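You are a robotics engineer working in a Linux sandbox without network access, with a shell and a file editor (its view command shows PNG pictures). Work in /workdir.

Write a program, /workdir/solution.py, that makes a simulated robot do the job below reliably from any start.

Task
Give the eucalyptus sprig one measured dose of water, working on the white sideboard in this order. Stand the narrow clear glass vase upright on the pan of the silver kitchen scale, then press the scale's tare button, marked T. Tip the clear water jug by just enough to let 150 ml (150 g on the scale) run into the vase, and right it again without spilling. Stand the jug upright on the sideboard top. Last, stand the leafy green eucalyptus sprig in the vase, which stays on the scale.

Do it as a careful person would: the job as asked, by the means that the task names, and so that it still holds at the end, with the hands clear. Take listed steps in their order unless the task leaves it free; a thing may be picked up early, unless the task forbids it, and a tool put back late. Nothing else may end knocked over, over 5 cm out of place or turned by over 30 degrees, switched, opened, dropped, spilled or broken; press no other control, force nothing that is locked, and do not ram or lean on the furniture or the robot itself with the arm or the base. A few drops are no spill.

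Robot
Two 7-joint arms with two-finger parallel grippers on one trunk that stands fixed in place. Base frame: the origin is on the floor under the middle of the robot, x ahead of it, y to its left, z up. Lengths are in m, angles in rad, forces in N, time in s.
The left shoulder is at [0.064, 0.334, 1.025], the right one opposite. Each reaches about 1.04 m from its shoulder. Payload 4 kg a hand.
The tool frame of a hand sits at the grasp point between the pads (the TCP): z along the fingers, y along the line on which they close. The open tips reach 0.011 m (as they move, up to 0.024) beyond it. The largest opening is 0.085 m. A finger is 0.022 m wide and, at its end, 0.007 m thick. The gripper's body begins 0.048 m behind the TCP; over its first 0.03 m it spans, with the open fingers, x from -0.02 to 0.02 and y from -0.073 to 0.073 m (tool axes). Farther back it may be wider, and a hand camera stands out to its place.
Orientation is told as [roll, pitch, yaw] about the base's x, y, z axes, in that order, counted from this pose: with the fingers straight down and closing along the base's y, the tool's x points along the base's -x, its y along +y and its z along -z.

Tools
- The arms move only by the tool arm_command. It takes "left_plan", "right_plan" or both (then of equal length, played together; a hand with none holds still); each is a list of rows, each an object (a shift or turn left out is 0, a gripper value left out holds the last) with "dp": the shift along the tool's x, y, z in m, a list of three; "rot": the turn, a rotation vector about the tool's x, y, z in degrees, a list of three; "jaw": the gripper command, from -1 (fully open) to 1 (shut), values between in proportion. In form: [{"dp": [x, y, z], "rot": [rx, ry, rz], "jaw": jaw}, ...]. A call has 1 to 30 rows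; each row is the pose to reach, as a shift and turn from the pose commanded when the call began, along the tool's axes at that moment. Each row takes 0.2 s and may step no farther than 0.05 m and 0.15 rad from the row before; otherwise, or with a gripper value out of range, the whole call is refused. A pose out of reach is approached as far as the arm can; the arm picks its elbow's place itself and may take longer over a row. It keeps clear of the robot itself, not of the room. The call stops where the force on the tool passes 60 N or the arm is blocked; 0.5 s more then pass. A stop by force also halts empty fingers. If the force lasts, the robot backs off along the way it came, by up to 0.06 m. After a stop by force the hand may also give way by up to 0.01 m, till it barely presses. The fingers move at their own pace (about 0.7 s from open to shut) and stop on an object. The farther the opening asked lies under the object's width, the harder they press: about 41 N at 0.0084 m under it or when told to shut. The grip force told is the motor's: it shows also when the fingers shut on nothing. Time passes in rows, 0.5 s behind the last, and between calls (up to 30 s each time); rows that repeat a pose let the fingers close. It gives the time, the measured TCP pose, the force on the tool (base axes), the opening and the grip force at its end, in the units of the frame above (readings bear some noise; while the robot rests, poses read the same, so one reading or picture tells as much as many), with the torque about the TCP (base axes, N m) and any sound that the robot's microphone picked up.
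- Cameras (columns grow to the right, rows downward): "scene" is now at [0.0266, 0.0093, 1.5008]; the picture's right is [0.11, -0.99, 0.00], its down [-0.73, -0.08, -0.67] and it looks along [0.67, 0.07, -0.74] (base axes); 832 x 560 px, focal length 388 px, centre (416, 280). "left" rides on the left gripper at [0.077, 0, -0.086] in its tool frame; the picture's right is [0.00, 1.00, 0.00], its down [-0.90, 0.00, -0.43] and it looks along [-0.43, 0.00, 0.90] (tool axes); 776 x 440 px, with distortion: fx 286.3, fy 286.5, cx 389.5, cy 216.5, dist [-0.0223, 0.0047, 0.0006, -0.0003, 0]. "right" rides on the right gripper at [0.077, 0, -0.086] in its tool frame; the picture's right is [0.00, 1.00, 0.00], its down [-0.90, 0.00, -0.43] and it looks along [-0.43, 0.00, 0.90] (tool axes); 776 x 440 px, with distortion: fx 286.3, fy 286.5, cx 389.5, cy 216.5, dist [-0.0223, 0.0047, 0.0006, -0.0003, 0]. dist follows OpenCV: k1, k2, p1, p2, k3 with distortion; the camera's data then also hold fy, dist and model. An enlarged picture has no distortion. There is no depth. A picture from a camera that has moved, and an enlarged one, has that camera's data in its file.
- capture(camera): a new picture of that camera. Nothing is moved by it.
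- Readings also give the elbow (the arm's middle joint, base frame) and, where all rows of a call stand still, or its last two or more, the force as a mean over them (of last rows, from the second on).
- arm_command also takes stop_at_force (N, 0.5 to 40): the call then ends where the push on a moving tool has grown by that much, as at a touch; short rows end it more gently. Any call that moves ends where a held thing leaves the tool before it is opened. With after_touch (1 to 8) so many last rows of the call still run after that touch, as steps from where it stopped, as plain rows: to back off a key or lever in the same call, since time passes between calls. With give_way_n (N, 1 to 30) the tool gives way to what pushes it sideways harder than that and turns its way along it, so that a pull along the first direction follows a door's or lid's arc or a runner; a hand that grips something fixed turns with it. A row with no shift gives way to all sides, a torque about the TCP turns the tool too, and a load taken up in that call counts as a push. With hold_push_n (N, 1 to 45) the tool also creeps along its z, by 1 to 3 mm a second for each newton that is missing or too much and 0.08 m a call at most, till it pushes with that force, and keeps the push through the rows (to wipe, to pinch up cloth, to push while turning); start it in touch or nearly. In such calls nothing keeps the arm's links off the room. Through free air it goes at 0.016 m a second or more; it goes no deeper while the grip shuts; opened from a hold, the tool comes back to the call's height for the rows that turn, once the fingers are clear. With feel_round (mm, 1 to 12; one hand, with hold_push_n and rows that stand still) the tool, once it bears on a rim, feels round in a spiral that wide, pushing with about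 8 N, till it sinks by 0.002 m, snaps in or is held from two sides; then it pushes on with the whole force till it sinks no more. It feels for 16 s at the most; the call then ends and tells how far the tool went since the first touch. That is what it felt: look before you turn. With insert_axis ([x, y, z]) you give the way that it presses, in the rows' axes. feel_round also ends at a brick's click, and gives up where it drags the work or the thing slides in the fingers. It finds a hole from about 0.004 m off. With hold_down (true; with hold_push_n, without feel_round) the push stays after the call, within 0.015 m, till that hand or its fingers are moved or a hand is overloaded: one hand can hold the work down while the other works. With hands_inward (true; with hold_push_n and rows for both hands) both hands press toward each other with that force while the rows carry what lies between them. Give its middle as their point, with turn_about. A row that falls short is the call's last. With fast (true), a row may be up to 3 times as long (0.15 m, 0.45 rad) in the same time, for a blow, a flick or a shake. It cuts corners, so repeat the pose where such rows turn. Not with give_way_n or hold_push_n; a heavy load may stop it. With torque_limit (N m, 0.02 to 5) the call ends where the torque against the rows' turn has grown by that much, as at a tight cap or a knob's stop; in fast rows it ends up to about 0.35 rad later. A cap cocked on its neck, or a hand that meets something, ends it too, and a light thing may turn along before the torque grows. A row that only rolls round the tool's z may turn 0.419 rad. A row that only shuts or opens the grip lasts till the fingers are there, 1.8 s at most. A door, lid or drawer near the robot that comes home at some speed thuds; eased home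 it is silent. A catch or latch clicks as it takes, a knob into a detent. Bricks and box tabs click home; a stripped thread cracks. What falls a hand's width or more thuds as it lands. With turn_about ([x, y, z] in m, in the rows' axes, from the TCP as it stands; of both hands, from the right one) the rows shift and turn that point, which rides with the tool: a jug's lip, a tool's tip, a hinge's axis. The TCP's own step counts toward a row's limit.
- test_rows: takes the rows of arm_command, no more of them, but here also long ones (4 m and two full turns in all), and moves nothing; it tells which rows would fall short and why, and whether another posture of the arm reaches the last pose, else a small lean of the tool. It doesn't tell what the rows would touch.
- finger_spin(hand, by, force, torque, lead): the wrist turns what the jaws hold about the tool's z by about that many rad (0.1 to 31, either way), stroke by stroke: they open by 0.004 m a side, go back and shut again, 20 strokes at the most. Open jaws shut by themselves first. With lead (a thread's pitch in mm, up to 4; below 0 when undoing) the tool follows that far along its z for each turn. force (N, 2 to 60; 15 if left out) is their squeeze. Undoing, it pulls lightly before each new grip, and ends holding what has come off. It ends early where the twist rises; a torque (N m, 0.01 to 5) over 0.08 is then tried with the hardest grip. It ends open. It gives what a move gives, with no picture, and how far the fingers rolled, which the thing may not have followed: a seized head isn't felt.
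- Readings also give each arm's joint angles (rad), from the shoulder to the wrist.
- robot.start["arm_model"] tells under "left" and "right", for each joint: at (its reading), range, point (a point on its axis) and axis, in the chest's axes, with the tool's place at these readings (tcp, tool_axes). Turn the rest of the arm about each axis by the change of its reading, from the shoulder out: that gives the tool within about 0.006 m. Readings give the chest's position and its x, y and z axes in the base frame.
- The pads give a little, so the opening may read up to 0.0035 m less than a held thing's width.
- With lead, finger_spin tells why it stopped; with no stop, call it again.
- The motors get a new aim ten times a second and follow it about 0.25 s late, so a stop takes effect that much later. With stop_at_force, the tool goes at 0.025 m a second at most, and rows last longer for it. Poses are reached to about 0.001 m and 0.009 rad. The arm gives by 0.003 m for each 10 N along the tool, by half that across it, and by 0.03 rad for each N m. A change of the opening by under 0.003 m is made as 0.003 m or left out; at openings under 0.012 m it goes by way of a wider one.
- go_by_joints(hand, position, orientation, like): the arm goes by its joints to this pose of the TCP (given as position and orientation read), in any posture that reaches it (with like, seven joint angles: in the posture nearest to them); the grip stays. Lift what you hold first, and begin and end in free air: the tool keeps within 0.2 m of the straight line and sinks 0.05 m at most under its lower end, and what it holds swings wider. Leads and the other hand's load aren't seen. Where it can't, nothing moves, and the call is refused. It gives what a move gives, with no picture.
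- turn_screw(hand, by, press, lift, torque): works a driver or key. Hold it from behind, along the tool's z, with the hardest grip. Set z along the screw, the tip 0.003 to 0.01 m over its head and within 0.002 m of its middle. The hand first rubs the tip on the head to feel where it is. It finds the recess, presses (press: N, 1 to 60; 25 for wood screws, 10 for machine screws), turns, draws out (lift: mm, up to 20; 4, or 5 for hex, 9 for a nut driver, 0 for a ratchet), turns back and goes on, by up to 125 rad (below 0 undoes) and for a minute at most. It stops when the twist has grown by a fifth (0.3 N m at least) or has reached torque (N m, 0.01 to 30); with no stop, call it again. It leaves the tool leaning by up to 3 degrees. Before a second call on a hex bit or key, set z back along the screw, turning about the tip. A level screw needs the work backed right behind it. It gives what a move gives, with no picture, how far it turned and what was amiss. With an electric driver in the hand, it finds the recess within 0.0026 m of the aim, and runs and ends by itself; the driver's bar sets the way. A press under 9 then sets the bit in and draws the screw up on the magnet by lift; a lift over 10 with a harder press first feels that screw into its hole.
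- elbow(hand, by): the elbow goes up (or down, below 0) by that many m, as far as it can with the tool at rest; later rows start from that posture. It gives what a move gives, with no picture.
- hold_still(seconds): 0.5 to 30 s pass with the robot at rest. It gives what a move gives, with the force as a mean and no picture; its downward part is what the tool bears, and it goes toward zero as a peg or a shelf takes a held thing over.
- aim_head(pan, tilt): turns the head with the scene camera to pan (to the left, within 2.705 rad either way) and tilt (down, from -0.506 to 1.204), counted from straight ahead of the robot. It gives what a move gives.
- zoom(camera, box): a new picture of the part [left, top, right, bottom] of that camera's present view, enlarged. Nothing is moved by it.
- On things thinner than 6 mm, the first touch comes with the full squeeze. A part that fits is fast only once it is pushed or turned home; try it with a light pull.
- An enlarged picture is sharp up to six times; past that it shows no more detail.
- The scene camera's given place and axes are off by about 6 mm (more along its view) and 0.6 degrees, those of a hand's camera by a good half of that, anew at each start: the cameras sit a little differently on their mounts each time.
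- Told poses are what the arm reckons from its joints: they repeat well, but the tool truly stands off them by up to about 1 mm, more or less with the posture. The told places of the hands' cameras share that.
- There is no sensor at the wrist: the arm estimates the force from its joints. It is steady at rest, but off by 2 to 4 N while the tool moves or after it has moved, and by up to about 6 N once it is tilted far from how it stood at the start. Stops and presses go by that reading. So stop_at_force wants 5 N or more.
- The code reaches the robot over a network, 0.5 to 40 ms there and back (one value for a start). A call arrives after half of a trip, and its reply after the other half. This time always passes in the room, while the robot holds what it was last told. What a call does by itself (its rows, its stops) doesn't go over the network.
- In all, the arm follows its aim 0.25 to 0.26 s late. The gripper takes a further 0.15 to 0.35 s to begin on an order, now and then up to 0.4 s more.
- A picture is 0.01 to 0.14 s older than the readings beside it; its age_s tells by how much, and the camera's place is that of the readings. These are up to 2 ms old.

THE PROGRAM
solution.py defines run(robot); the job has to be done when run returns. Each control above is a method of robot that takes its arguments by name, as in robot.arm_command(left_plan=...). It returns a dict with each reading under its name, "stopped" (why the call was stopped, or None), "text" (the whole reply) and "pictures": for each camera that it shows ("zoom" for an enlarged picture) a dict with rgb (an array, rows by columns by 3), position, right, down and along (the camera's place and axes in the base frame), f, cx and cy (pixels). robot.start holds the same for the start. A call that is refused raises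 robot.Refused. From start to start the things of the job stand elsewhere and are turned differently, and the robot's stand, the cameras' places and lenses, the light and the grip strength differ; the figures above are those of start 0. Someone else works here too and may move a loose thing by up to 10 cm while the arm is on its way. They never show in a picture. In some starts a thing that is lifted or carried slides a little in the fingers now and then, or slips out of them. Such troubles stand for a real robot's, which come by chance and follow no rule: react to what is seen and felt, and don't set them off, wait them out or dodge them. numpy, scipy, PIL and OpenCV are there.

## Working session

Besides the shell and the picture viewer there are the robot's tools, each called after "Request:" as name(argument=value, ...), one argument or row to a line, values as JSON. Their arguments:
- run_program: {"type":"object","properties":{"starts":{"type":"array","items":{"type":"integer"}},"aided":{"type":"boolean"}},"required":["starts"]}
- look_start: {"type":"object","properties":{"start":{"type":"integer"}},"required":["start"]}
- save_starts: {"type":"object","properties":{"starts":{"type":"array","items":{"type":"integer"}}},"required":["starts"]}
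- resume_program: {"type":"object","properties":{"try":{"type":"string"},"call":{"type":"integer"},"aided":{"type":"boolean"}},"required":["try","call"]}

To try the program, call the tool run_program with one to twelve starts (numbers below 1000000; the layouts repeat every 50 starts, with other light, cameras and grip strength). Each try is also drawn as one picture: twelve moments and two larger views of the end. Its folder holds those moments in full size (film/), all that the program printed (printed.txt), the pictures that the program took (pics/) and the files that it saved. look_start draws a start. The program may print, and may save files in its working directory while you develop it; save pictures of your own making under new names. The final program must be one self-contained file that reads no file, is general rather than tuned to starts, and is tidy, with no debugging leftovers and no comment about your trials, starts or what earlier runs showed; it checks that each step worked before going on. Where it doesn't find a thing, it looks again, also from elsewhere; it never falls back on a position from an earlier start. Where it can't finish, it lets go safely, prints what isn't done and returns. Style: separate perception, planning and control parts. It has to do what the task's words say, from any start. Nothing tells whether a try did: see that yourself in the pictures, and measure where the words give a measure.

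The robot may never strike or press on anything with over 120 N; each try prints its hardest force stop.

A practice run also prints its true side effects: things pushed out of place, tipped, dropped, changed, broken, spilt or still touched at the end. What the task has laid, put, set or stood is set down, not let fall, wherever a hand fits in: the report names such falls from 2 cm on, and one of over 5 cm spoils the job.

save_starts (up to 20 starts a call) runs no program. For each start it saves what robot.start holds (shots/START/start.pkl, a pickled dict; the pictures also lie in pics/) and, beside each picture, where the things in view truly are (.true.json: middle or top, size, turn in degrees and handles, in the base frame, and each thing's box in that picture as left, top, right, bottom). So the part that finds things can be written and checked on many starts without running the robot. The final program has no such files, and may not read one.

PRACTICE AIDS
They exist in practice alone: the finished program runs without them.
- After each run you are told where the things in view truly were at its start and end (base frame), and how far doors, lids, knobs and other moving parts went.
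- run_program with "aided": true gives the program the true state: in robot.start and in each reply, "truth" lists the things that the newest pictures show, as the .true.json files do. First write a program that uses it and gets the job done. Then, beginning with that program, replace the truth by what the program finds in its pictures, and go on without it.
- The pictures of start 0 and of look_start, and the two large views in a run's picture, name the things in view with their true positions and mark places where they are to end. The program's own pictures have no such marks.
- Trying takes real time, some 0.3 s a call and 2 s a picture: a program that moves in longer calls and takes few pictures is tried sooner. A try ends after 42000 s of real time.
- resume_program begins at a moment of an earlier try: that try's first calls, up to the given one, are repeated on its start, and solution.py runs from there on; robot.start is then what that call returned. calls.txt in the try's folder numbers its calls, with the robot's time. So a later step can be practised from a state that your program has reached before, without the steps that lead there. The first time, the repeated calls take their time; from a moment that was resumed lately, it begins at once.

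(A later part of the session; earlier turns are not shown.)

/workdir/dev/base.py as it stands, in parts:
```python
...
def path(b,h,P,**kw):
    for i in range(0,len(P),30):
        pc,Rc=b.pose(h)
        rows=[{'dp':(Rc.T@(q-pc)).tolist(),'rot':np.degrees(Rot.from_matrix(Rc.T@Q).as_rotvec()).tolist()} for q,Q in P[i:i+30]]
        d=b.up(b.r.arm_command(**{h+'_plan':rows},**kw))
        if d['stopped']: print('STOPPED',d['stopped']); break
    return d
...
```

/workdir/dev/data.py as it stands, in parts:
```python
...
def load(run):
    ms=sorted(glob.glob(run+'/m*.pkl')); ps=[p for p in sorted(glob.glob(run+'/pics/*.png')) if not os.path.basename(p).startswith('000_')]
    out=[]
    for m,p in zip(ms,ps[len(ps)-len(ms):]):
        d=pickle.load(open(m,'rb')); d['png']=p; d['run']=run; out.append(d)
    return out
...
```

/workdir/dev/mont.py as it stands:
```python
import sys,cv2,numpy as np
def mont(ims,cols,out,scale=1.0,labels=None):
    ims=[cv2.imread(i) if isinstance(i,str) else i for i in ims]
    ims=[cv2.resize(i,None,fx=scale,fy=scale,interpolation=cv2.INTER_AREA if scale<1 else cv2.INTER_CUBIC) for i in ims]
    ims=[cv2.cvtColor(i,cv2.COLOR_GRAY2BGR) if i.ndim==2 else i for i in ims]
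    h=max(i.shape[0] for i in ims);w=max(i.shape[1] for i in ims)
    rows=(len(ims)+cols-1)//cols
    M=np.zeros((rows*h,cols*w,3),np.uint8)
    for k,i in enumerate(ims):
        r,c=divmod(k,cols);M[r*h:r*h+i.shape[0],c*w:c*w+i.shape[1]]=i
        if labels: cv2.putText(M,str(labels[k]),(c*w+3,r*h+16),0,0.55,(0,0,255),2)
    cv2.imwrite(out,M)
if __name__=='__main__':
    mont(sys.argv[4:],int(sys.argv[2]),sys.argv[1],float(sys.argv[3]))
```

```bash
cd /workdir && cat src/4_hand.py src/5_job.py
```

```text
# ======================================================================================
# Control
# ======================================================================================

class Hand:
    """Moves one arm and its gripper. Both hands share the dict of the newest readings."""

    def __init__(self, robot, side, readings):
        self.robot, self.side, self.readings = robot, side, readings
        self.arm = Arm(robot.start, side)
        self.camera = Camera(robot, side, robot.start["pictures"][side], self)
        self.load = None        # the shape that it holds
        self.grip = None        # and that shape's pose in the tool frame

    def reading(self, name):
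        return np.array(self.readings[f"{self.side}_{name}"])

    @property
    def pose(self):
        turn = Rotation.from_euler("xyz", self.reading("orientation")).as_rotvec(degrees=True)
        return make_pose(self.reading("position"), turn) @ make_pose(turn=180 * Y)

    @property
    def posture(self):
        return self.reading("joint angles")

    @property
    def opening(self):
        return float(self.reading("gripper_width"))

    def play(self, steps, opening=None, **options):
        """Send rows, given as poses in the present tool frame; tell why they stopped."""
        jaw = {} if opening is None else {"jaw": float(np.clip(1 - 2 * opening / WIDE, -1, 1))}
        rows = [{"dp": origin_of(step).tolist(), "rot": turn_of(step).tolist(), **jaw}
                for step in steps]
        self.readings.update(self.robot.arm_command(**{f"{self.side}_plan": rows}, **options))
        return self.readings["stopped"]

    def glide(self, poses, speed=0.15, turn_speed=28.0, **options):
        """Pass the poses with a soft start and end; tell why the motion stopped, if it did."""
        poses = [self.pose, *poses]
        times = [max(apart / speed, turned / turn_speed, 1e-3)
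                 for apart, turned in map(gap, poses, poses[1:])]
        count = int(np.ceil(sum(times) / 0.2)) + 2
        pace = np.minimum(np.minimum(np.arange(count) + 1, count - np.arange(count)), 3)
        marks = np.interp(np.cumsum(pace) / pace.sum() * sum(times),
                          np.cumsum([0] + times), np.arange(len(poses)))
        legs = np.minimum(marks.astype(int), len(times) - 1)
        way = np.array([blend(poses[leg], poses[leg + 1], [mark - leg])[0]
                        for leg, mark in zip(legs, marks)])
        for part in np.array_split(way, -(-count // 30)):
            stopped = self.play(inverse(self.pose) @ part, **options)
            if stopped:
                return stopped
            if not near(self.pose, part[-1], 0.012, 2.5):
                return "it fell short"
        return None

    def move(self, *poses, **options):
        """Pass the poses through free air."""
        stopped = self.glide(poses, **options)
        if stopped:
            raise Trouble(f"the {self.side} hand did not get through: {stopped}")

    def feel(self, *poses, force=8.0, speed=0.025):
        """Go slowly and stop at a touch; tell whether there was one."""
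        return bool(self.glide(poses, speed=speed, stop_at_force=force))

    def set_opening(self, opening):
        """Drive the fingers toward an opening; tell the one that they reach."""
        if self.play([np.eye(4)], opening):
            self.play([np.eye(4)], opening)
        return self.opening

    def pinch_lightly(self, least, most):
        """Close in small steps from the larger opening, and stop at the first squeeze."""
        for opening in np.arange(most - 0.003, least - 0.004, -0.0031):
            self.set_opening(opening)
            if self.reading("gripper_force") > 12:
                return

    def load_balls(self):
        """Balls in the tool frame that cover the load."""
        balls = BULK[self.load]
        return np.column_stack([place(self.grip, balls[:, :3]), balls[:, 3]])

    def balls(self):
        """Balls in the base frame that cover the hand and the forearm."""
        balls = hand_balls(self.opening)
        joints = self.arm.forward(self.posture[None])[1][0]
        return np.vstack([np.column_stack([place(self.pose, balls[:, :3]), balls[:, 3]]),
                          np.column_stack([np.linspace(joints[3], joints[5], 4), [0.06] * 4])])

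    def swing(self, posture, space, carried=()):
        """Go by the joints to a posture, keeping the hand and the carried balls clear."""
        if np.abs(posture - self.posture).max() > 0.05:
            balls = np.vstack([hand_balls(self.opening), *carried])
            for stage in self.arm.route(self.posture, posture, space, balls):
                self._swing_to(stage, splits=3)
            self.wait(0.5)

    def _swing_to(self, posture, splits):
        tool = self.arm.forward(posture[None])[0][0] @ make_pose(turn=180 * Y)
        with warnings.catch_warnings():
            warnings.simplefilter("ignore")     # level fingers: roll and yaw share an axis
            angles = Rotation.from_matrix(tool[:3, :3]).as_euler("xyz")
        try:
            self.readings.update(self.robot.go_by_joints(
                hand=self.side, position=origin_of(tool).tolist(),
                orientation=angles.tolist(), like=posture.tolist()))
        except self.robot.Refused:
            if not splits:
                raise
            self._swing_to((self.posture + posture) / 2, splits - 1)
            self._swing_to(posture, splits - 1)
        if self.readings["stopped"]:
            raise Trouble(f"the {self.side} arm was stopped: {self.readings['stopped']}")

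    def wait(self, seconds):
        self.readings.update(self.robot.hold_still(seconds=seconds))


class Camera:
    """Takes enlarged pictures. It rides on a hand, or else stays where the picture was taken."""

    def __init__(self, robot, name, picture, hand=None):
        self.robot, self.name, self.hand = robot, name, hand
        self.focus, self.centre = picture["f"], np.array([picture["cx"], picture["cy"]])
        self.size = np.array(picture["rgb"].shape[1::-1])
        self.mount = camera_pose(picture) if hand is None else inverse(hand.pose) @ camera_pose(picture)
        self.correction = np.zeros(3)   # of its told place, along its own axes

    @property
    def pose(self):
        return self.mount if self.hand is None else self.hand.pose @ self.mount

    def look(self, points, margin):
        """A view of the points and a margin round them; None if their middle is out of sight."""
        middle = points.mean(0)
        local = place(inverse(self.pose), np.vstack([middle, points]))
        pixels = self.centre + self.focus * local[:, :2] / np.maximum(local[:, 2:], 0.01)
        if not np.all((pixels[0] > 0) & (pixels[0] < self.size)):
            return None
        spare = margin * self.focus / local[0, 2]
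        low, high = np.clip([pixels.min(0) - spare, pixels.max(0) + spare], 0, self.size)
        half = self.size / 2 * max(((high - low) / self.size).max(), 1 / 8)
        aim = np.clip((low + high) / 2, half, self.size - half)
        frame = np.rint([aim - half, aim + half]).astype(int).ravel().tolist()
        picture = self.robot.zoom(camera=self.name, box=frame)["pictures"]["zoom"]
        return View(picture, middle, self.correction)


class Sight:
    """Keeps the world up to date with the head's camera and those of the hands."""

    def __init__(self, robot, left, right):
        robot.aim_head(pan=0.05, tilt=0.68)
        self.head = Camera(robot, "scene", robot.capture(camera="scene")["pictures"]["scene"])
        self.left, self.right = left.camera, right.camera
        self.world = World(NEAREST_THING, {})

    def cameras(self, first):
        return dict.fromkeys([first, self.head, self.right, self.left])

    def survey(self):
        """Find everything anew. The arms must be at rest, with the fingers open."""
        world = self.world
        for camera in (self.left, self.right):
            tool, camera.correction = camera.hand.pose, np.zeros(3)
            view = camera.look(place(tool, box(-0.008 * Z, (0.022, 0.1, 0.04))), 0.012)
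            camera.correction = find_pads(view, tool)
        overview = self.head.look(box(AHEAD + 0.05 * Z, (0.3, 1.0, 0.1)), 0)
        world.wall = find_wall(overview)
        offsets = []
        for shape, camera in ((SCALE, self.right), (VASE, self.right), (JUG, self.left),
                              (SPRIG, self.left)):
            world.poses[shape] = self.search(shape, overview)
            rough = self.glance(shape, self.head, 0.04)
            self.locate(shape, camera)
            if rough is not None:
                offsets.append(place(world[shape], shape.mark) - place(rough, shape.mark))
        self.head.correction += np.mean(offsets, 0) @ self.head.pose[:3, :3]
        top = box((world.wall - DEPTH / 2) * X + TOP * Z, (DEPTH - 0.02, 1.4, 0))
        views = [camera.look(place(camera.pose, [0.6 * Z]), 1) for camera in self.cameras(self.head)]
        points = find_clutter(views, top)
        known = np.vstack([place(world[SPRIG], LEAVES), origin_of(world[VASE]),
                           origin_of(world[JUG]), place(world[SCALE], DISPLAY)])
        world.clutter = KDTree(points[KDTree(known[:, :2]).query(points[:, :2])[0] > 0.075])

    def search(self, shape, overview):
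        """Look for a thing all over the top; failing that, part by part and from elsewhere."""
        middle = (self.world.wall - DEPTH / 2 - 0.03) * X + shape.level * Z
        found = shape.find(overview, box(middle, (DEPTH, 1.3, 0)))
        for camera, y in itertools.product(self.cameras(self.head), (0.0, 0.35, -0.35)):
            if found is not None:
                return found
            part = box(middle + y * Y, (DEPTH, 0.5, 0))
            view = camera.look(part + shape.mark[2] * Z, 0.05)
            found = view and shape.find(view, part)
        raise Trouble(f"the {shape.name} is nowhere to be seen")

    def glance(self, shape, camera, reach):
        """The thing's pose if this camera sees it within reach of where it was, else None."""
        pose = self.world[shape]
        sight_line = origin_of(camera.pose) - place(pose, shape.mark)
        if sight_line[2] < 0.2 * length(sight_line):
            return None
        view = camera.look(place(pose, shape.bounds), reach)
        middle = origin_of(pose) * (X + Y) + shape.level * Z
        if shape is not SCALE and self.world.gap_to_scale(middle[None])[0] == 0:
            middle += (PAN - TOP) * Z
        return view and shape.find(view, box(middle, 2 * reach * (X + Y)))

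    def locate(self, shape, camera):
        """Find a thing again; if it is not where it was, go on till two looks agree."""
        for _ in range(6):
            looks = (self.glance(shape, eye, reach)
                     for eye, reach in itertools.product(self.cameras(camera), (0.03, 0.14)))
            found = next((pose for pose in looks if pose is not None), None)
            if found is None:
                break
            before, self.world.poses[shape] = self.world[shape], found
            if near(before, found, 0.003, 3):
                return
        raise Trouble(f"the {shape.name} is not to be seen where it was")

    def unmoved(self, shape, camera):
        """Whether some camera shows the thing still where it was."""
        looks = (self.glance(shape, eye, 0.02) for eye in self.cameras(camera))
        return any(pose is not None and near(pose, self.world[shape], 0.01, 7) for pose in looks)

    def check_grip(self, hand):
        """See how the hand's load sits in its fingers now."""
        shape, guess = hand.load, hand.pose @ hand.grip
        for camera in (self.right, self.head):
            view = camera.look(place(guess, shape.bounds), 0.05)
            found = view and shape.find_held(view, guess)
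            if found is not None:
                hand.grip = inverse(hand.pose) @ found
                return found
        raise Trouble(f"the {shape.name} is not to be seen in the hand")

    def weight(self):
        """The grams on the scale's display, or None."""
        for camera in (self.right, self.head):
            scale = self.world[SCALE]
            view = camera.look(place(scale, SCALE.bounds), 0.02)
            grams = view and read_display(view, scale)
            if grams is not None:
                return grams
        return None


# ======================================================================================
# The job
# ======================================================================================

LIFT = 0.04                     # takes a thing's foot over the scale
STOP_TIME = 0.7                 # s for which the water runs on after the last reading
CLOSE_ENOUGH = 3                # g


class Job:
    def __init__(self, robot):
        self.robot, self.readings = robot, dict(robot.start)
        self.left, self.right = (Hand(robot, side, self.readings) for side in ("left", "right"))
        self.sight = Sight(robot, self.left, self.right)
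        self.world = self.sight.world
        self.pour_yaw = None

    # ---- Moves that the steps share

    def space(self, hand, without=None):
        other = self.right if hand is self.left else self.left
        return self.world.space(other.balls(), without or hand.load)

    def best(self, hand, plans, opening, touched=None):
        return hand.arm.choose(plans, hand.posture, self.space(hand, touched), hand_balls(opening))

    def choose(self, hand, plans, opening, touched=None):
        plan = self.best(hand, plans, opening, touched)
        if plan is None:
            raise Trouble(f"the {hand.side} arm cannot get at its work")
        return plan

    def park(self, hand):
        hand.swing(REST, self.space(hand))
        hand.set_opening(WIDE)

    def look_round(self):
        self.park(self.left)
        self.park(self.right)
        self.sight.survey()

    def approach(self, hand, shape, plans, opening):
        """Bring the fingers up to a thing, following it if it is moved; tell the plan."""
        hand.set_opening(opening)
        for _ in range(5):
            plan, assumed = self.choose(hand, plans(), opening, shape), self.world[shape]
            hand.swing(plan.posture, self.space(hand))
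            self.sight.locate(shape, hand.camera)
            if near(assumed, self.world[shape], 0.015, 5):
                plan = plan.following(self.world[shape] @ inverse(assumed))
                hand.move(plan["before"], speed=0.1)
                if self.sight.unmoved(shape, hand.camera):
                    return plan
                hand.move(plan["hover"], speed=0.1)
                self.sight.locate(shape, hand.camera)
        raise Trouble(f"the {shape.name} does not stay in one place")

    def take(self, hand, shape, plans, opening, widths):
        """Grip a thing, and check that the fingers stop between the two widths."""
        plan = self.approach(hand, shape, plans, opening)
        if hand.feel(plan["grip"], force=10) and not near(hand.pose, plan["grip"], 0.004, 2):
            raise Trouble(f"the fingers met something on their way round the {shape.name}")
        if shape is SPRIG:
            hand.pinch_lightly(*widths)
        else:
            hand.set_opening(0)
        if not widths[0] < hand.opening < widths[1]:
            raise Trouble(f"the fingers missed the {shape.name}")
        hand.load, hand.grip = shape, inverse(hand.pose) @ self.world[shape]
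        return plan

    def release(self, hand, opening, *away):
        self.world.poses[hand.load], hand.load = hand.pose @ hand.grip, None
        hand.set_opening(opening)
        hand.move(*away, speed=0.08)

    def carry(self, hand, pose):
        """Take the hand's load to a pose, round whatever stands in the way."""
        balls = np.vstack([hand_balls(hand.opening), hand.load_balls()])
        hand.move(*self.space(hand).way(hand.pose, pose @ inverse(hand.grip), balls),
                  speed=0.08, turn_speed=15)

    def watch(self):
        """Hold the right hand's camera where it sees the display and the vase's mouth."""
        self.right.set_opening(WIDE)
        plan = self.choose(self.right, watch_plans(self.world), WIDE)
        self.right.swing(plan.posture, self.space(self.right))
        self.check_vase()

    def check_vase(self):
        self.sight.locate(SCALE, self.right.camera)
        self.sight.locate(VASE, self.right.camera)
        if not self.world.vase_on_pan():
            raise Trouble("the vase does not stand on the pan")

    def steady_weight(self):
        """The display's reading once it has settled."""
        last = None
        for _ in range(8):
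            self.right.wait(0.8)
            grams = self.sight.weight()
            if None not in (grams, last) and abs(grams - last) <= 1:
                return (grams + last) / 2
            last = grams
        raise Trouble("the display cannot be read")

    # ---- The vase and the tare

    def stand_vase(self):
        hand = self.right
        if self.world.vase_on_pan():
            return
        plan = self.take(hand, VASE, lambda: vase_plans(self.world), WIDE, (0.06, 0.08))
        hand.move(moved(hand.pose, LIFT * Z), speed=0.06)
        if not self.sight.unmoved(SCALE, self.sight.head):
            self.sight.locate(SCALE, self.sight.head)
        vase = plan["down"] @ hand.grip
        vase = make_pose(self.world.pan_spot(), yaw_of(vase) * Z)
        self.carry(hand, moved(vase, (TOP + LIFT - PAN) * Z))
        if not hand.feel(moved(vase @ inverse(hand.grip), -0.01 * Z), force=6, speed=0.012):
            raise Trouble("the vase found no footing")
        self.release(hand, WIDE, backed(hand.pose, 0.07), moved(backed(hand.pose, 0.13), 0.05 * Z))
        self.check_vase()

    def tare(self):
        hand = self.right
        for force in (7, 12, 22, 40):
            plan = self.approach(hand, SCALE, lambda: tare_plans(self.world), 0)
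            hand.feel(moved(plan["press"], -(0.006 + 0.0004 * force) * Z), force=force, speed=0.01)
            hand.move(plan["before"], plan["hover"], speed=0.1)
            if abs(self.steady_weight()) <= 1.5:
                return
        raise Trouble("the display does not go to zero")

    # ---- The jug

    def ready_jug(self):
        """Turn the jug, and slide it nearer if need be, till the arm can lift it and pour."""
        hand, world = self.left, self.world

        def pour_cost(jug):
            plan = self.best(hand, pour_plans(world, jug), HANDLE_OPENING, JUG)
            return plan.cost if plan else np.inf

        for _ in range(7):
            self.sight.locate(JUG, hand.camera)
            spot = np.minimum(origin_of(world[JUG]), (LIFTING_X, np.inf, np.inf))
            costs = {yaw: pour_cost(make_pose(spot, yaw * Z))
                     + abs(wrapped(yaw - yaw_of(world[JUG]))) / 60 for yaw in (70, 85, 100, 115)}
            wanted = min(costs, key=costs.get)
            if pour_cost(world[JUG]) < costs[wanted] + 1.5:
                return
            if (world[JUG][0, 3] > LIFTING_X + 0.035
                    and self.best(hand, slide_plans(world), HANDLE_OPENING, JUG)):
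                self.slide_jug()
            else:
                self.turn_jug(wanted)
        raise Trouble("the jug does not get to where it can be lifted")

    def turn_jug(self, yaw):
        hand = self.left
        plan = self.take(hand, JUG, lambda: turn_plans(self.world, yaw), RIM_OPENING, (0.002, 0.016))
        hand.move(*moved(np.array([plan["grip"], plan["half"], plan["turned"]]), 0.002 * Z),
                  speed=0.05, turn_speed=20)
        self.release(hand, RIM_OPENING, backed(hand.pose, 0.09))

    def slide_jug(self):
        hand = self.left
        plan = self.take(hand, JUG, lambda: slide_plans(self.world), HANDLE_OPENING, (0.011, 0.026))
        hand.move(*moved(np.array([plan["grip"], plan["slid"]]), 0.002 * Z), speed=0.05)
        poses = handle_poses(hand.pose)
        self.release(hand, HANDLE_OPENING, poses["before"], poses["hover"])

    def lift_jug(self):
        hand, world = self.left, self.world
        plan = self.take(hand, JUG, lambda: pour_plans(world, world[JUG]), HANDLE_OPENING,
                         (0.011, 0.021))
        self.pour_yaw = yaw_of(plan["upright"] @ inverse(holding(np.eye(4), SAG)))
        hand.move(holding(moved(world[JUG], 0.012 * Z), 0.6 * SAG), plan["lifted"],
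                  speed=0.03, turn_speed=10)
        hand.grip = inverse(holding(np.eye(4), SAG))
        self.sight.check_grip(hand)
        hand.move(moved(world[JUG], 0.055 * Z) @ inverse(hand.grip), speed=0.05, turn_speed=10)

    def tip_to(self, tilt):
        """Bring the jug to this tilt, with its lip where it belongs."""
        hand = self.left
        self.sight.check_grip(hand)
        hand.move(pouring(self.world, self.pour_yaw, tilt) @ inverse(hand.grip),
                  speed=0.06, turn_speed=12)

    def tip_by(self, angle, shift=(0, 0, 0)):
        """Turn the jug about its lip at once."""
        hand = self.left
        jug = hand.pose @ hand.grip
        goal = moved(jug @ turn_about(LIP, -angle * Y), shift) @ inverse(hand.grip)
        rows = int(abs(angle) / 3.5) + 1
        if hand.play(inverse(hand.pose) @ blend(hand.pose, goal, np.arange(1, rows + 1) / rows)):
            raise Trouble("the hand was stopped while pouring")

    def let_water_run(self):
        """Tip the jug by what the display shows, and tip it back just before the dose is full."""
        hand, history = self.left, []
        for _ in range(120):
            grams = self.sight.weight()
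            if grams is None:
                break
            history.append((self.readings["time"], grams))
            (then, earlier), (now, _) = history[-2:][0], history[-1]
            flow = (grams - earlier) / max(now - then, 0.1)
            if DOSE - grams <= max(flow, 0) * STOP_TIME:
                break
            step = tilt_step(DOSE - grams, flow)
            if flow > 1 and DOSE - grams < 20 and step > -0.5:
                hand.wait(0.5)
                continue
            jug = self.sight.check_grip(hand)
            if tipping_of(jug) > LAST_TILT + 5:
                raise Trouble("the jug is empty")
            astray = (place(pouring(self.world, self.pour_yaw, tipping_of(jug)), LIP)
                      - place(jug, LIP))
            self.tip_by(step, np.clip(astray, -0.01, 0.01) * (length(astray) > 0.004))
        self.tip_by(-6)

    def pour(self):
        self.watch()
        if self.steady_weight() >= DOSE - CLOSE_ENOUGH:
            return
        self.lift_jug()
        self.check_vase()
        self.carry(self.left, pouring(self.world, self.pour_yaw, 0))
        for tilt in (22, 38, 48, POURING_TILT):
            self.tip_to(tilt)
        for _ in range(5):
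            self.let_water_run()
            grams = self.steady_weight()
            if grams >= DOSE - CLOSE_ENOUGH:
                print(f"The scale shows {grams:.0f} g of water.")
                return
        raise Trouble("the dose does not get full")

    def stand_jug(self):
        hand, world = self.left, self.world
        if hand.load is not JUG:
            return
        for tilt in (POURING_TILT - 5, 35, 18, 0):
            if tipping_of(hand.pose @ hand.grip) > tilt + 5:
                self.tip_to(tilt)
        self.sight.check_grip(hand)
        plan = self.choose(hand, jug_rest_plans(world, hand.pose), HANDLE_OPENING)
        jug = plan["down"] @ inverse(holding(np.eye(4), SAG))
        self.carry(hand, moved(jug, 0.05 * Z))
        self.sight.check_grip(hand)
        hand.move(moved(jug, 0.015 * Z) @ inverse(hand.grip), speed=0.04, turn_speed=10)
        if not hand.feel(moved(jug, -0.02 * Z) @ inverse(hand.grip), force=6, speed=0.012):
            raise Trouble("the jug found no footing")
        level = moved(jug @ POURING_GRIP, origin_of(hand.pose) - place(jug, HANDLE))
        poses = handle_poses(level)
        hand.move(blend(hand.pose, level, [0.7])[0], turn_speed=10)
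        hand.grip = inverse(hand.pose) @ jug
        self.release(hand, HANDLE_OPENING, level, poses["before"], poses["hover"])
        self.sight.locate(JUG, hand.camera)

    # ---- The sprig

    def stand_sprig(self):
        hand, world = self.left, self.world
        self.watch()
        water = self.steady_weight()
        plan = self.take(hand, SPRIG, lambda: sprig_plans(world), SPRIG_OPENING, (0.03, 0.052))
        hand.move(plan["lifted"], speed=0.08)
        plan = self.choose(hand, insert_plans(world, hand.grip), SPRIG_OPENING)
        hand.swing(plan.posture, self.space(hand), hand.load_balls())
        over, down = plan["over"] @ hand.grip, plan["down"] @ hand.grip
        self.sight.check_grip(hand)
        hand.move(over @ inverse(hand.grip), speed=0.05)
        self.sight.check_grip(hand)
        hand.feel(down @ inverse(hand.grip), force=7)
        self.release(hand, WIDE, moved(hand.pose, origin_of(plan["clear"]) - origin_of(plan["down"])))
        print(water, self.steady_weight())


def run(robot):
    job = Job(robot)
    job.look_round()
    job.stand_vase()
    job.tare()
    job.park(job.right)
    job.ready_jug()
    job.pour()
    job.stand_jug()
    job.stand_sprig()
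    job.park(job.left)
    job.park(job.right)
```

```bash
cd /workdir && cat dev/wrap.py dev/trace.py dev/data.py dev/font.py dev/build.sh; ls runs; ls runs/015_start21 | head -20
```

```text
# ---- dev only
import pickle as _pk, time as _tm, json as _js
class Rec:
    def __init__(s, robot):
        s._r=robot; s.start=dict(robot.start); s.Refused=robot.Refused; s.n=0; s.st=dict(robot.start); s.log=open('log.txt','w'); s.tag=''
        if 'arm_model' not in s.start: s.start['arm_model']=_pk.load(open('/workdir/shots/0/start.pkl','rb'))['arm_model']
        s.truth={}
    def __getattr__(s,name):
        def call(**kw):
            t=_tm.time()
            try: d=getattr(s._r,name)(**kw)
            except s.Refused as e:
                s.log.write(f'REFUSED {name} {e} {str(kw)[:300]}\n'); s.log.flush(); raise
            s.n+=1; s.st.update(d)
            for th in d.get('truth') or []: s.truth[th['name']]=th
            if d.get('pictures'):
                p=dict(list(d['pictures'].values())[0]); p.pop('rgb')
                _pk.dump({'pic':p,'camera':kw.get('camera'),'kind':name,'truth':dict(s.truth),'tag':s.tag,'st':{k:v for k,v in s.st.items() if k not in('pictures','text','truth','arm_model')}},open('m%03d.pkl'%(s.n+1),'wb'))
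                s.log.write(f"{s.n} {name} {kw} {s.tag} real {_tm.time()-t:.1f}\n")
            else:
                h='right' if 'right_plan' in kw or kw.get('hand')=='right' else 'left'
                o={k:(len(v) if k.endswith('plan') else v) for k,v in kw.items() if k not in('position','orientation','like')}
                like=np.round(kw['like'],2).tolist() if 'like' in kw else ''
                s.log.write(f"{s.n} t={d['time']} {name} {o} p={d[h+'_position']} q={np.round(d[h+'_joint angles'],2).tolist()} {like} w={d[h+'_gripper_width']} g={d[h+'_gripper_force']} F={d[h+'_force']} {[l for l in d['text'].split(chr(10)) if 'heard' in l] or ''} {d['stopped'] or ''} real {_tm.time()-t:.1f}\n")
                if s.truth: s.log.write('      '+' | '.join(f"{n.split()[-1]} {s.truth[n]['centre']} y{s.truth[n]['yaw']} t{s.truth[n]['tilt']}" for n in ('glass vase','water jug','eucalyptus sprig') if n in s.truth)+'\n')
            s.log.flush()
            return d
        return call
def true_pose(T,what):
    if what=='vase': t=T['glass vase']; return make_pose(np.array(t['centre'])-.08*Z)
    if what=='scale': t=T['kitchen scale pan']; return make_pose(t['top'],(t['yaw']+90)*Z)
    if what=='jug': t=T['water jug']; return make_pose(np.array(t['centre'])-.105*Z-.0235*toward(t['yaw']),t['yaw']*Z)
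    if what=='sprig': t=T['eucalyptus sprig']; return make_pose(np.array(t['centre'])-.001*Z,t['yaw']*Z)@make_pose((.0624,.006,0),12*Z)
# ---- dev only
_run=run
def _f(p): return 'None' if p is None else f"{(origin_of(p)*1000).round().astype(int).tolist()} y{heading_of(p[:3,0]):.0f} t{tilt_of(p):.1f}"
def run(robot):
    robot=Rec(robot); W=lambda t:(robot.log.write(t+'\n'),robot.log.flush())
    def wrap(cls,name,before=None,after=None):
        f=getattr(cls,name)
        def g(self,*a,**k):
            if before: before(self,*a,**k)
            try: r=f(self,*a,**k)
            except Exception as e:
                W(f'!! {name}: {e!r}'); raise
            if after: after(r,self,*a,**k)
            return r
        setattr(cls,name,g)
    tag=lambda t:setattr(robot,'tag',t)
    for n in ('look_round stand_vase tare ready_jug turn_jug slide_jug lift_jug let_water_run pour stand_jug stand_sprig watch let_go').split():
        if hasattr(Job,n): wrap(Job,n,(lambda n:lambda s,*a,**k:W(f'## {n} call {robot.n}'))(n))
    wrap(Sight,'glance',lambda s,sh,c,r:tag(sh.name),lambda r,s,sh,c,re:W(f'  > glance {sh.name} {c.name} {re} {_f(r)} r={getattr(sh,"rating",0):.2f}'))
    def cg(r,s,h):
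        x=f' lip-mouth {((place(r,LIP)-s.world.mouth())*1000).round()} tip {tipping_of(r):.1f} inhand {(place(POURING_GRIP@h.grip,HANDLE)*1000-HANDLE*1000).round()} {turn_of(POURING_GRIP@h.grip).round(1)}' if h.load is JUG else f' end-mouth {((place(r,STEM[0])-s.world.mouth())*1000).round()} inhand {(origin_of(h.grip)*1000).round()} {(place(h.grip,STEM[0])*1000).round()}' if h.load is SPRIG else f' inhand {(origin_of(h.grip)*1000).round()}'
        W(f'  > held {h.load.name} {_f(r)} r={getattr(h.load,"rating",0):.2f}'+x)
    wrap(Sight,'check_grip',lambda s,h:tag('held'),cg)
    wrap(Sight,'weight',lambda s:tag('weight'),lambda r,s:W(f'  > weight {r} t={robot.st["time"]}'))
    wrap(Sight,'survey',lambda s,*a:tag('survey'),lambda r,s,*a:W(f'  > survey wall {s.world.wall:.3f} '+' '.join(str((c.correction*1000).round(1)) for c in (s.head,s.left,s.right))))
    wrap(Job,'best',None,lambda r,s,*a,**k:W(f'  > plan {r and (list(r.poses)[-2:],round(float(r.cost),1),r.posture.round(2).tolist())}'))
    wrap(Job,'tip_by',lambda s,a,sh=0:W(f'  > tip_by {a:.2f} {np.round(sh,3)}'))
    _run(robot)
import sys,glob,pickle,json,os,time
sys.path.insert(0,'/workdir/dev')
for f in sorted(glob.glob('/workdir/src/[0-4]*.py')): exec(compile(open(f).read(),f,'exec'))
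exec(open('/workdir/dev/wrap.py').read())
from mont import mont
def load(run):
    ms=sorted(glob.glob(run+'/m*.pkl')); ps=[p for p in sorted(glob.glob(run+'/pics/*.png')) if not os.path.basename(p).startswith('000_')]
    out=[]
    for m,p in zip(ms,ps[len(ps)-len(ms):]):
        d=pickle.load(open(m,'rb')); d['png']=p; d['run']=run; out.append(d)
    return out
def pic(d):
    p=dict(d['pic']); p['rgb']=cv2.imread(d['png'])[...,::-1].copy(); return p
RUNS=sorted(glob.glob('/workdir/runs/012_*')+glob.glob('/workdir/runs/013_*'))
def pick(camera,kind,tag,runs=None):
    return [d for r in (runs or RUNS) for d in load(r) if (d['camera'],d['kind'],d['tag'])==(camera,kind,tag)]
def undist(p):
    p=dict(p)
    if p.get('dist') is not None:
        K=np.array([[p['f'],0,p['cx']-.5],[0,p['fy'],p['cy']-.5],[0,0,1]]); K2=K.copy(); K2[1,1]=p['f']
        p['rgb']=cv2.undistort(p['rgb'],K,np.array(p['dist'],float),None,K2); p['dist']=None
    return p
def toolpose(st,side):
    return make_pose(st[side+'_position'],Rotation.from_euler('xyz',st[side+'_orientation']).as_rotvec(degrees=True))@make_pose(turn=180*Y)
def pads(tip=.011,back=-.0265,half=.0425,w=.011):
    out=[]
    for s in (-1,1):
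        a=[strokes_along(np.array(c)*(1,s,1),n) for c,n in (([(w,half+.001,back),(w,half+.001,tip-.003)],8),([(w-.003,half,tip),(.003-w,half,tip)],8),([(-w,half,tip-.004),(-w,half,back)],8),([(w,half+.0065,back),(w,half+.0015,back)],4))]
        a=np.vstack(a); out.append(a if s>0 else a[::-1])
    return np.vstack(out)
_st=pickle.load(open('/workdir/shots/0/start.pkl','rb'))
MOUNT={s:inverse(toolpose(_st,s))@camera_pose(_st['pictures'][s]) for s in('left','right')}
_c={}
def corr(run,side):
    if side=='scene': return np.zeros(3)
    if (run,side) not in _c:
        d=pick(side,'capture','rest',[run])[0]; p=undist(pic(d)); T=camera_pose(p)@inverse(MOUNT[side]); v=View(p,origin_of(T)); g=np.arange(-.012,.0121,.002)
        b=best_of(edge(v,-v.light,pads(),.001,.2),T@make_pose(lattice(g,g,g))); b,r=refine(edge(v,-v.light,pads(),.0004,.2),b,.0015,0)
        _c[run,side]=(origin_of(T)-origin_of(b))@v.pose[:3,:3]
    return _c[run,side]
def view(d,point): return View(undist(pic(d)),point,corr(d['run'],d['camera']))
def rectify(v,pose,xr,yr,res=.00025,grid=.01):
    a=np.arange(xr[0],xr[1],res); b=np.arange(yr[1],yr[0],-res)
    P=place(pose,np.stack([*np.meshgrid(a,b),np.zeros((len(b),len(a)))],-1).reshape(-1,3)).reshape(len(b),len(a),3)
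    im=np.clip(np.exp(sample(v.colours,v.project(P)))-10,0,255).astype(np.uint8)[...,::-1].copy()
    if grid:
        for x in np.arange(np.ceil(xr[0]/grid),xr[1]/grid):
            U=int(round((x*grid-xr[0])/res))
            if x%2==0: cv2.putText(im,'%d'%round(x*grid*1000),(U-10,12),0,0.4,(0,0,255),1)
            for y in np.arange(np.ceil(yr[0]/grid),yr[1]/grid):
                V=int(round((yr[1]-y*grid)/res)); cv2.circle(im,(U,V),1,(0,0,255) if (x%5==0 or y%5==0) else (255,0,0),-1)
                if y%2==0: cv2.putText(im,'%d'%round(y*grid*1000),(0,V+4),0,0.4,(0,0,255),1)
    return im
def draw(v,*sets):
    im=np.clip(np.exp(v.colours)-10,0,255).astype(np.uint8)[...,::-1].copy()
    for P,c in zip(sets,[(0,0,255),(0,200,0),(255,0,0),(0,200,255)]):
        for u in v.project(P): cv2.circle(im,(int(u.real*8),int(u.imag*8)),10,c,-1,cv2.LINE_AA,3)
    return im
def write_font(S):
    import re
    minus=np.zeros((11,8)); minus[6,4:]=.8; minus[7,4:]=.8
    G=np.hstack([np.mean(S[c],0) if c in S else minus for c in SIGNS])
    txt='\n'.join('|'+''.join(' .:+#'[int(round(min(1,x*1.05)*4))] for x in r)+'|' for r in G)
    s=open('/workdir/src/1_perception.py').read(); s=re.sub(r'FONT = """.*?"""','FONT = """\n'+txt+'\n"""',s,flags=re.S); open('/workdir/src/1_perception.py','w').write(s); print(txt); print({c:len(v) for c,v in S.items()})

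def centred(c):
    n,l,st,_=cv2.connectedComponentsWithStats((c>.5).astype(np.uint8)); k=1+np.argmax(st[1:,4]); x,y,w,h=st[k,:4]
    c=c*cv2.dilate((l==k).astype(np.uint8),np.ones((5,5),np.uint8))
    return cv2.resize(cv2.getRectSubPix(np.pad(c,10).astype(np.float32),(40,55),(10+x+w/2-.5,10+y+h/2-.5)),(8,11),interpolation=cv2.INTER_AREA)
cd /workdir; if [ "$1" = final ]; then cat src/[0-9]*.py | grep -v "self.rating = rating" > solution.py; else cat src/[0-9]*.py dev/wrap.py dev/trace.py > solution.py; fi; python3 -c "import runpy; runpy.run_path('solution.py')"; wc -l solution.py
003_start1
004_start1
005_start21
006_start21
007_start12
007_start15
007_start21
007_start56
007_start6
007_start71
008_start21
009_start12
009_start15
010_start15
010_start28
010_start3
010_start56
011_start1
011_start26
012_start0
012_start9
013_start51
013_start52
013_start53
013_start54
013_start55
013_start56
013_start57
013_start58
013_start60
013_start61
013_start62
013_start63
014_start58
015_start21
calls.txt
film
film.png
log.txt
m003.pkl
m010.pkl
m011.pkl
m012.pkl
m013.pkl
m014.pkl
m015.pkl
m016.pkl
m017.pkl
m018.pkl
m019.pkl
m020.pkl
m021.pkl
m022.pkl
m023.pkl
m024.pkl
```

```bash
cd /workdir && grep -E '^(##|  > (weight|held|tip_by)|!!)' runs/015_start21/log.txt | sed -n '8,200p' | cut -c1-150
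```

```text
## watch call 68
  > weight 0 t=93.2
  > weight 0 t=94.6
## lift_jug call 78
  > held jug [761, 212, 868] y69 t1.9 r=0.63 lip-mouth [ 18. 126.  82.] tip -1.7 inhand [-1. -6.  1.] [ -1.1 -13.1  -1.9]
  > held jug [701, 192, 871] y93 t5.9 r=0.67 lip-mouth [-30.  79.  77.] tip 4.3 inhand [ 0. -5.  1.] [ -4.9 -16.8  -7. ]
  > held jug [703, 239, 900] y97 t21.1 r=0.72 lip-mouth [-8. 70. 76.] tip 21.1 inhand [  3. -10.   1.] [ -6.4 -16.1  -7.5]
  > held jug [701, 245, 921] y97 t32.4 r=0.74 lip-mouth [-10.  45.  67.] tip 32.4 inhand [  2. -11.   1.] [ -9.  -10.4  -8.7]
  > held jug [700, 251, 937] y98 t43.5 r=0.81 lip-mouth [-5. 27. 49.] tip 43.5 inhand [  2. -12.  -0.] [-11.1  -5.8  -8.6]
## let_water_run call 100
  > weight 0 t=127.4
  > held jug [694, 251, 951] y97 t53.2 r=0.79 lip-mouth [-2. 12. 30.] tip 53.2 inhand [  1. -12.  -1.] [-11.3  -3.8  -9.2]
  > tip_by 1.50 [-0.001  0.008 -0.001]
  > weight 0 t=128.2
  > held jug [693, 263, 955] y98 t54.9 r=0.79 lip-mouth [-2. 22. 27.] tip 54.9 inhand [  1. -12.  -1.] [-11.5  -3.9  -8.6]
  > tip_by 1.50 [ 0.    -0.006 -0.001]
  > weight 0 t=129.1
  > held jug [693, 257, 960] y98 t56.0 r=0.79 lip-mouth [-2. 14. 28.] tip 56.0 inhand [  1. -12.  -1.] [-11.6  -3.7  -8.7]
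  > tip_by 1.50 [ 0.  0. -0.]
  > weight 0 t=129.9
  > held jug [692, 259, 965] y99 t57.6 r=0.79 lip-mouth [-2. 15. 28.] tip 57.6 inhand [  1. -11.  -1.] [-11.5  -3.7  -8.3]
  > tip_by 1.50 [ 0.  0. -0.]
  > weight 0 t=130.8
  > held jug [691, 260, 970] y98 t59.1 r=0.79 lip-mouth [-3. 14. 28.] tip 59.1 inhand [  1. -11.  -1.] [-11.4  -3.6  -8.1]
  > tip_by 1.50 [ 0.  0. -0.]
  > weight 0 t=131.6
  > held jug [692, 261, 976] y98 t60.4 r=0.79 lip-mouth [-2. 14. 29.] tip 60.4 inhand [  1. -11.  -1.] [-11.3  -3.6  -8.6]
  > tip_by 1.50 [ 0.     0.    -0.005]
  > weight 0 t=132.6
  > held jug [692, 263, 977] y100 t62.1 r=0.78 lip-mouth [-1. 15. 23.] tip 62.1 inhand [ 1. -9. -1.] [-11.4  -3.6  -7.8]
  > tip_by 1.50 [-0. -0. -0.]
  > weight 0 t=133.4
  > held jug [690, 263, 983] y101 t63.8 r=0.78 lip-mouth [-1. 14. 23.] tip 63.8 inhand [ 2. -8. -1.] [-11.1  -3.6  -7.5]
  > tip_by 1.50 [-0. -0. -0.]
  > weight 0 t=134.2
  > held jug [689, 263, 989] y101 t65.2 r=0.78 lip-mouth [-2. 13. 23.] tip 65.2 inhand [ 2. -8. -0.] [-11.   -3.7  -7.4]
  > tip_by 1.50 [ 0. -0. -0.]
  > weight 0 t=135.1
  > held jug [689, 264, 995] y103 t66.7 r=0.77 lip-mouth [-1. 14. 24.] tip 66.7 inhand [ 2. -7. -0.] [-11.3  -3.7  -7. ]
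  > tip_by 1.50 [-0. -0. -0.]
  > weight 0 t=135.9
  > held jug [688, 264, 1000] y104 t68.0 r=0.77 lip-mouth [-1. 12. 24.] tip 68.0 inhand [ 2. -6. -0.] [-11.1  -3.5  -6.6]
  > tip_by 1.50 [-0.001 -0.001 -0.004]
  > weight 0 t=136.8
  > held jug [687, 264, 1002] y101 t69.5 r=0.77 lip-mouth [-3. 13. 20.] tip 69.5 inhand [ 2. -8. -0.] [-10.9  -3.3  -7.8]
  > tip_by 1.50 [ 0. -0.  0.]
  > weight 0 t=137.7
  > held jug [687, 264, 1007] y101 t70.8 r=0.77 lip-mouth [-3. 12. 20.] tip 70.8 inhand [ 2. -8. -0.] [-11.1  -3.1  -8. ]
  > tip_by 1.50 [ 0.  0. -0.]
  > weight 0 t=139.2
  > held jug [687, 262, 1011] y100 t71.5 r=0.76 lip-mouth [-2. 10. 21.] tip 71.5 inhand [ 1. -9. -1.] [-10.8  -2.7  -8.3]
  > tip_by 1.50 [ 0.  0. -0.]
  > weight 0 t=140.2
  > held jug [687, 263, 1017] y101 t73.3 r=0.75 lip-mouth [-2. 11. 21.] tip 73.3 inhand [ 1. -8. -1.] [-10.9  -2.9  -8.1]
  > tip_by 1.50 [ 0.  0. -0.]
  > weight 0 t=141.0
  > held jug [687, 263, 1022] y104 t74.9 r=0.72 lip-mouth [-2. 11. 20.] tip 74.9 inhand [ 2. -7. -1.] [-10.8  -2.8  -7.4]
  > tip_by 1.50 [0. 0. 0.]
  > weight 17 t=142.6
  > held jug [686, 263, 1029] y104 t76.4 r=0.71 lip-mouth [-3. 11. 21.] tip 76.4 inhand [ 2. -7. -0.] [-10.9  -2.8  -7.4]
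  > tip_by -0.34 [ 0.  0. -0.]
  > weight 25 t=143.6
  > held jug [687, 265, 1029] y105 t76.3 r=0.71 lip-mouth [-2. 13. 21.] tip 76.3 inhand [ 2. -7. -1.] [-11.   -2.7  -7.4]
  > tip_by -0.02 [ 0. -0. -0.]
  > weight 28 t=144.4
  > held jug [687, 264, 1029] y105 t76.2 r=0.71 lip-mouth [-2. 12. 21.] tip 76.2 inhand [ 2. -7. -1.] [-11.1  -2.7  -7.2]
  > tip_by 0.61 [ 0. -0. -0.]
  > weight 31 t=145.3
  > held jug [689, 264, 1030] y103 t76.6 r=0.70 lip-mouth [-2. 12. 21.] tip 76.6 inhand [ 2. -9. -1.] [-11.2  -2.7  -8. ]
  > tip_by 0.68 [ 0.  0. -0.]
  > weight None t=146.1
  > tip_by -6.00 0
  > weight 40 t=148.4
  > weight 40 t=149.8
## let_water_run call 167
  > weight 40 t=149.8
  > held jug [690, 265, 1011] y103 t71.5 r=0.71 lip-mouth [-1. 12. 21.] tip 71.5 inhand [ 2. -8. -1.] [-11.6  -2.8  -7.3]
  > tip_by 1.50 [-0. -0. -0.]
  > weight 40 t=150.8
  > held jug [689, 265, 1016] y101 t72.9 r=0.71 lip-mouth [-2. 12. 21.] tip 72.9 inhand [ 2. -9. -1.] [-11.3  -2.9  -8. ]
  > tip_by 1.50 [ 0. -0. -0.]
  > weight 40 t=151.7
  > held jug [688, 264, 1022] y102 t74.2 r=0.70 lip-mouth [-3. 11. 22.] tip 74.1 inhand [ 2. -9. -2.] [-11.3  -2.6  -7.7]
  > tip_by 1.50 [ 0.  0. -0.]
  > weight 40 t=152.5
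  > held jug [687, 264, 1027] y104 t75.8 r=0.72 lip-mouth [-2. 12. 21.] tip 75.8 inhand [ 2. -7. -1.] [-11.2  -2.8  -7.2]
  > tip_by 1.50 [ 0.  0. -0.]
  > weight 42 t=153.3
  > held jug [685, 262, 1033] y105 t77.3 r=0.70 lip-mouth [-3. 10. 21.] tip 77.3 inhand [ 2. -6. -0.] [-10.7  -2.6  -7.3]
  > tip_by 0.84 [ 0.  0. -0.]
  > weight 50 t=154.2
  > held jug [685, 262, 1037] y107 t78.4 r=0.69 lip-mouth [-2. 11. 21.] tip 78.4 inhand [ 3. -6.  0.] [-10.8  -2.8  -7. ]
  > tip_by -0.13 [ 0.  0. -0.]
  > weight 59 t=155.0
  > held jug [685, 262, 1036] y107 t78.0 r=0.68 lip-mouth [-2. 11. 22.] tip 78.0 inhand [ 2. -5. -0.] [-10.7  -2.4  -7. ]
  > tip_by -0.42 [ 0.  0. -0.]
  > weight None t=155.8
  > tip_by -6.00 0
  > weight None t=158.5
  > weight None t=159.9
  > weight None t=161.3
  > weight None t=162.7
  > weight None t=164.1
  > weight None t=165.5
  > weight None t=166.9
  > weight None t=168.3
!! pour: Trouble('the display cannot be read')
```

```bash
cd /workdir && cat > dev/t_w.py <<'EOF'
exec(open('/workdir/dev/data.py').read())
run=sys.argv[1]
D=[d for d in load(run) if d['tag']=='weight']
sel=D[-int(sys.argv[2]):][::int(sys.argv[3])]
print([(d['camera'],os.path.basename(d['png'])) for d in sel])
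os.system('python3 dev/mont.py dev/v/w.png 4 0.45 '+' '.join(d['png'] for d in sel))
EOF
timeout 100 python3 dev/t_w.py runs/015_start21 33 2
```

```text
[('right', '169_zoom.png'), ('right', '175_zoom.png'), ('right', '181_zoom.png'), ('right', '186_zoom.png'), ('right', '189_zoom.png'), ('right', '195_zoom.png'), ('right', '201_zoom.png'), ('right', '207_zoom.png'), ('scene', '211_zoom.png'), ('scene', '216_zoom.png'), ('scene', '219_zoom.png'), ('scene', '222_zoom.png'), ('scene', '225_zoom.png'), ('scene', '228_zoom.png'), ('scene', '232_zoom.png'), ('scene', '235_zoom.png'), ('scene', '238_zoom.png')]
```

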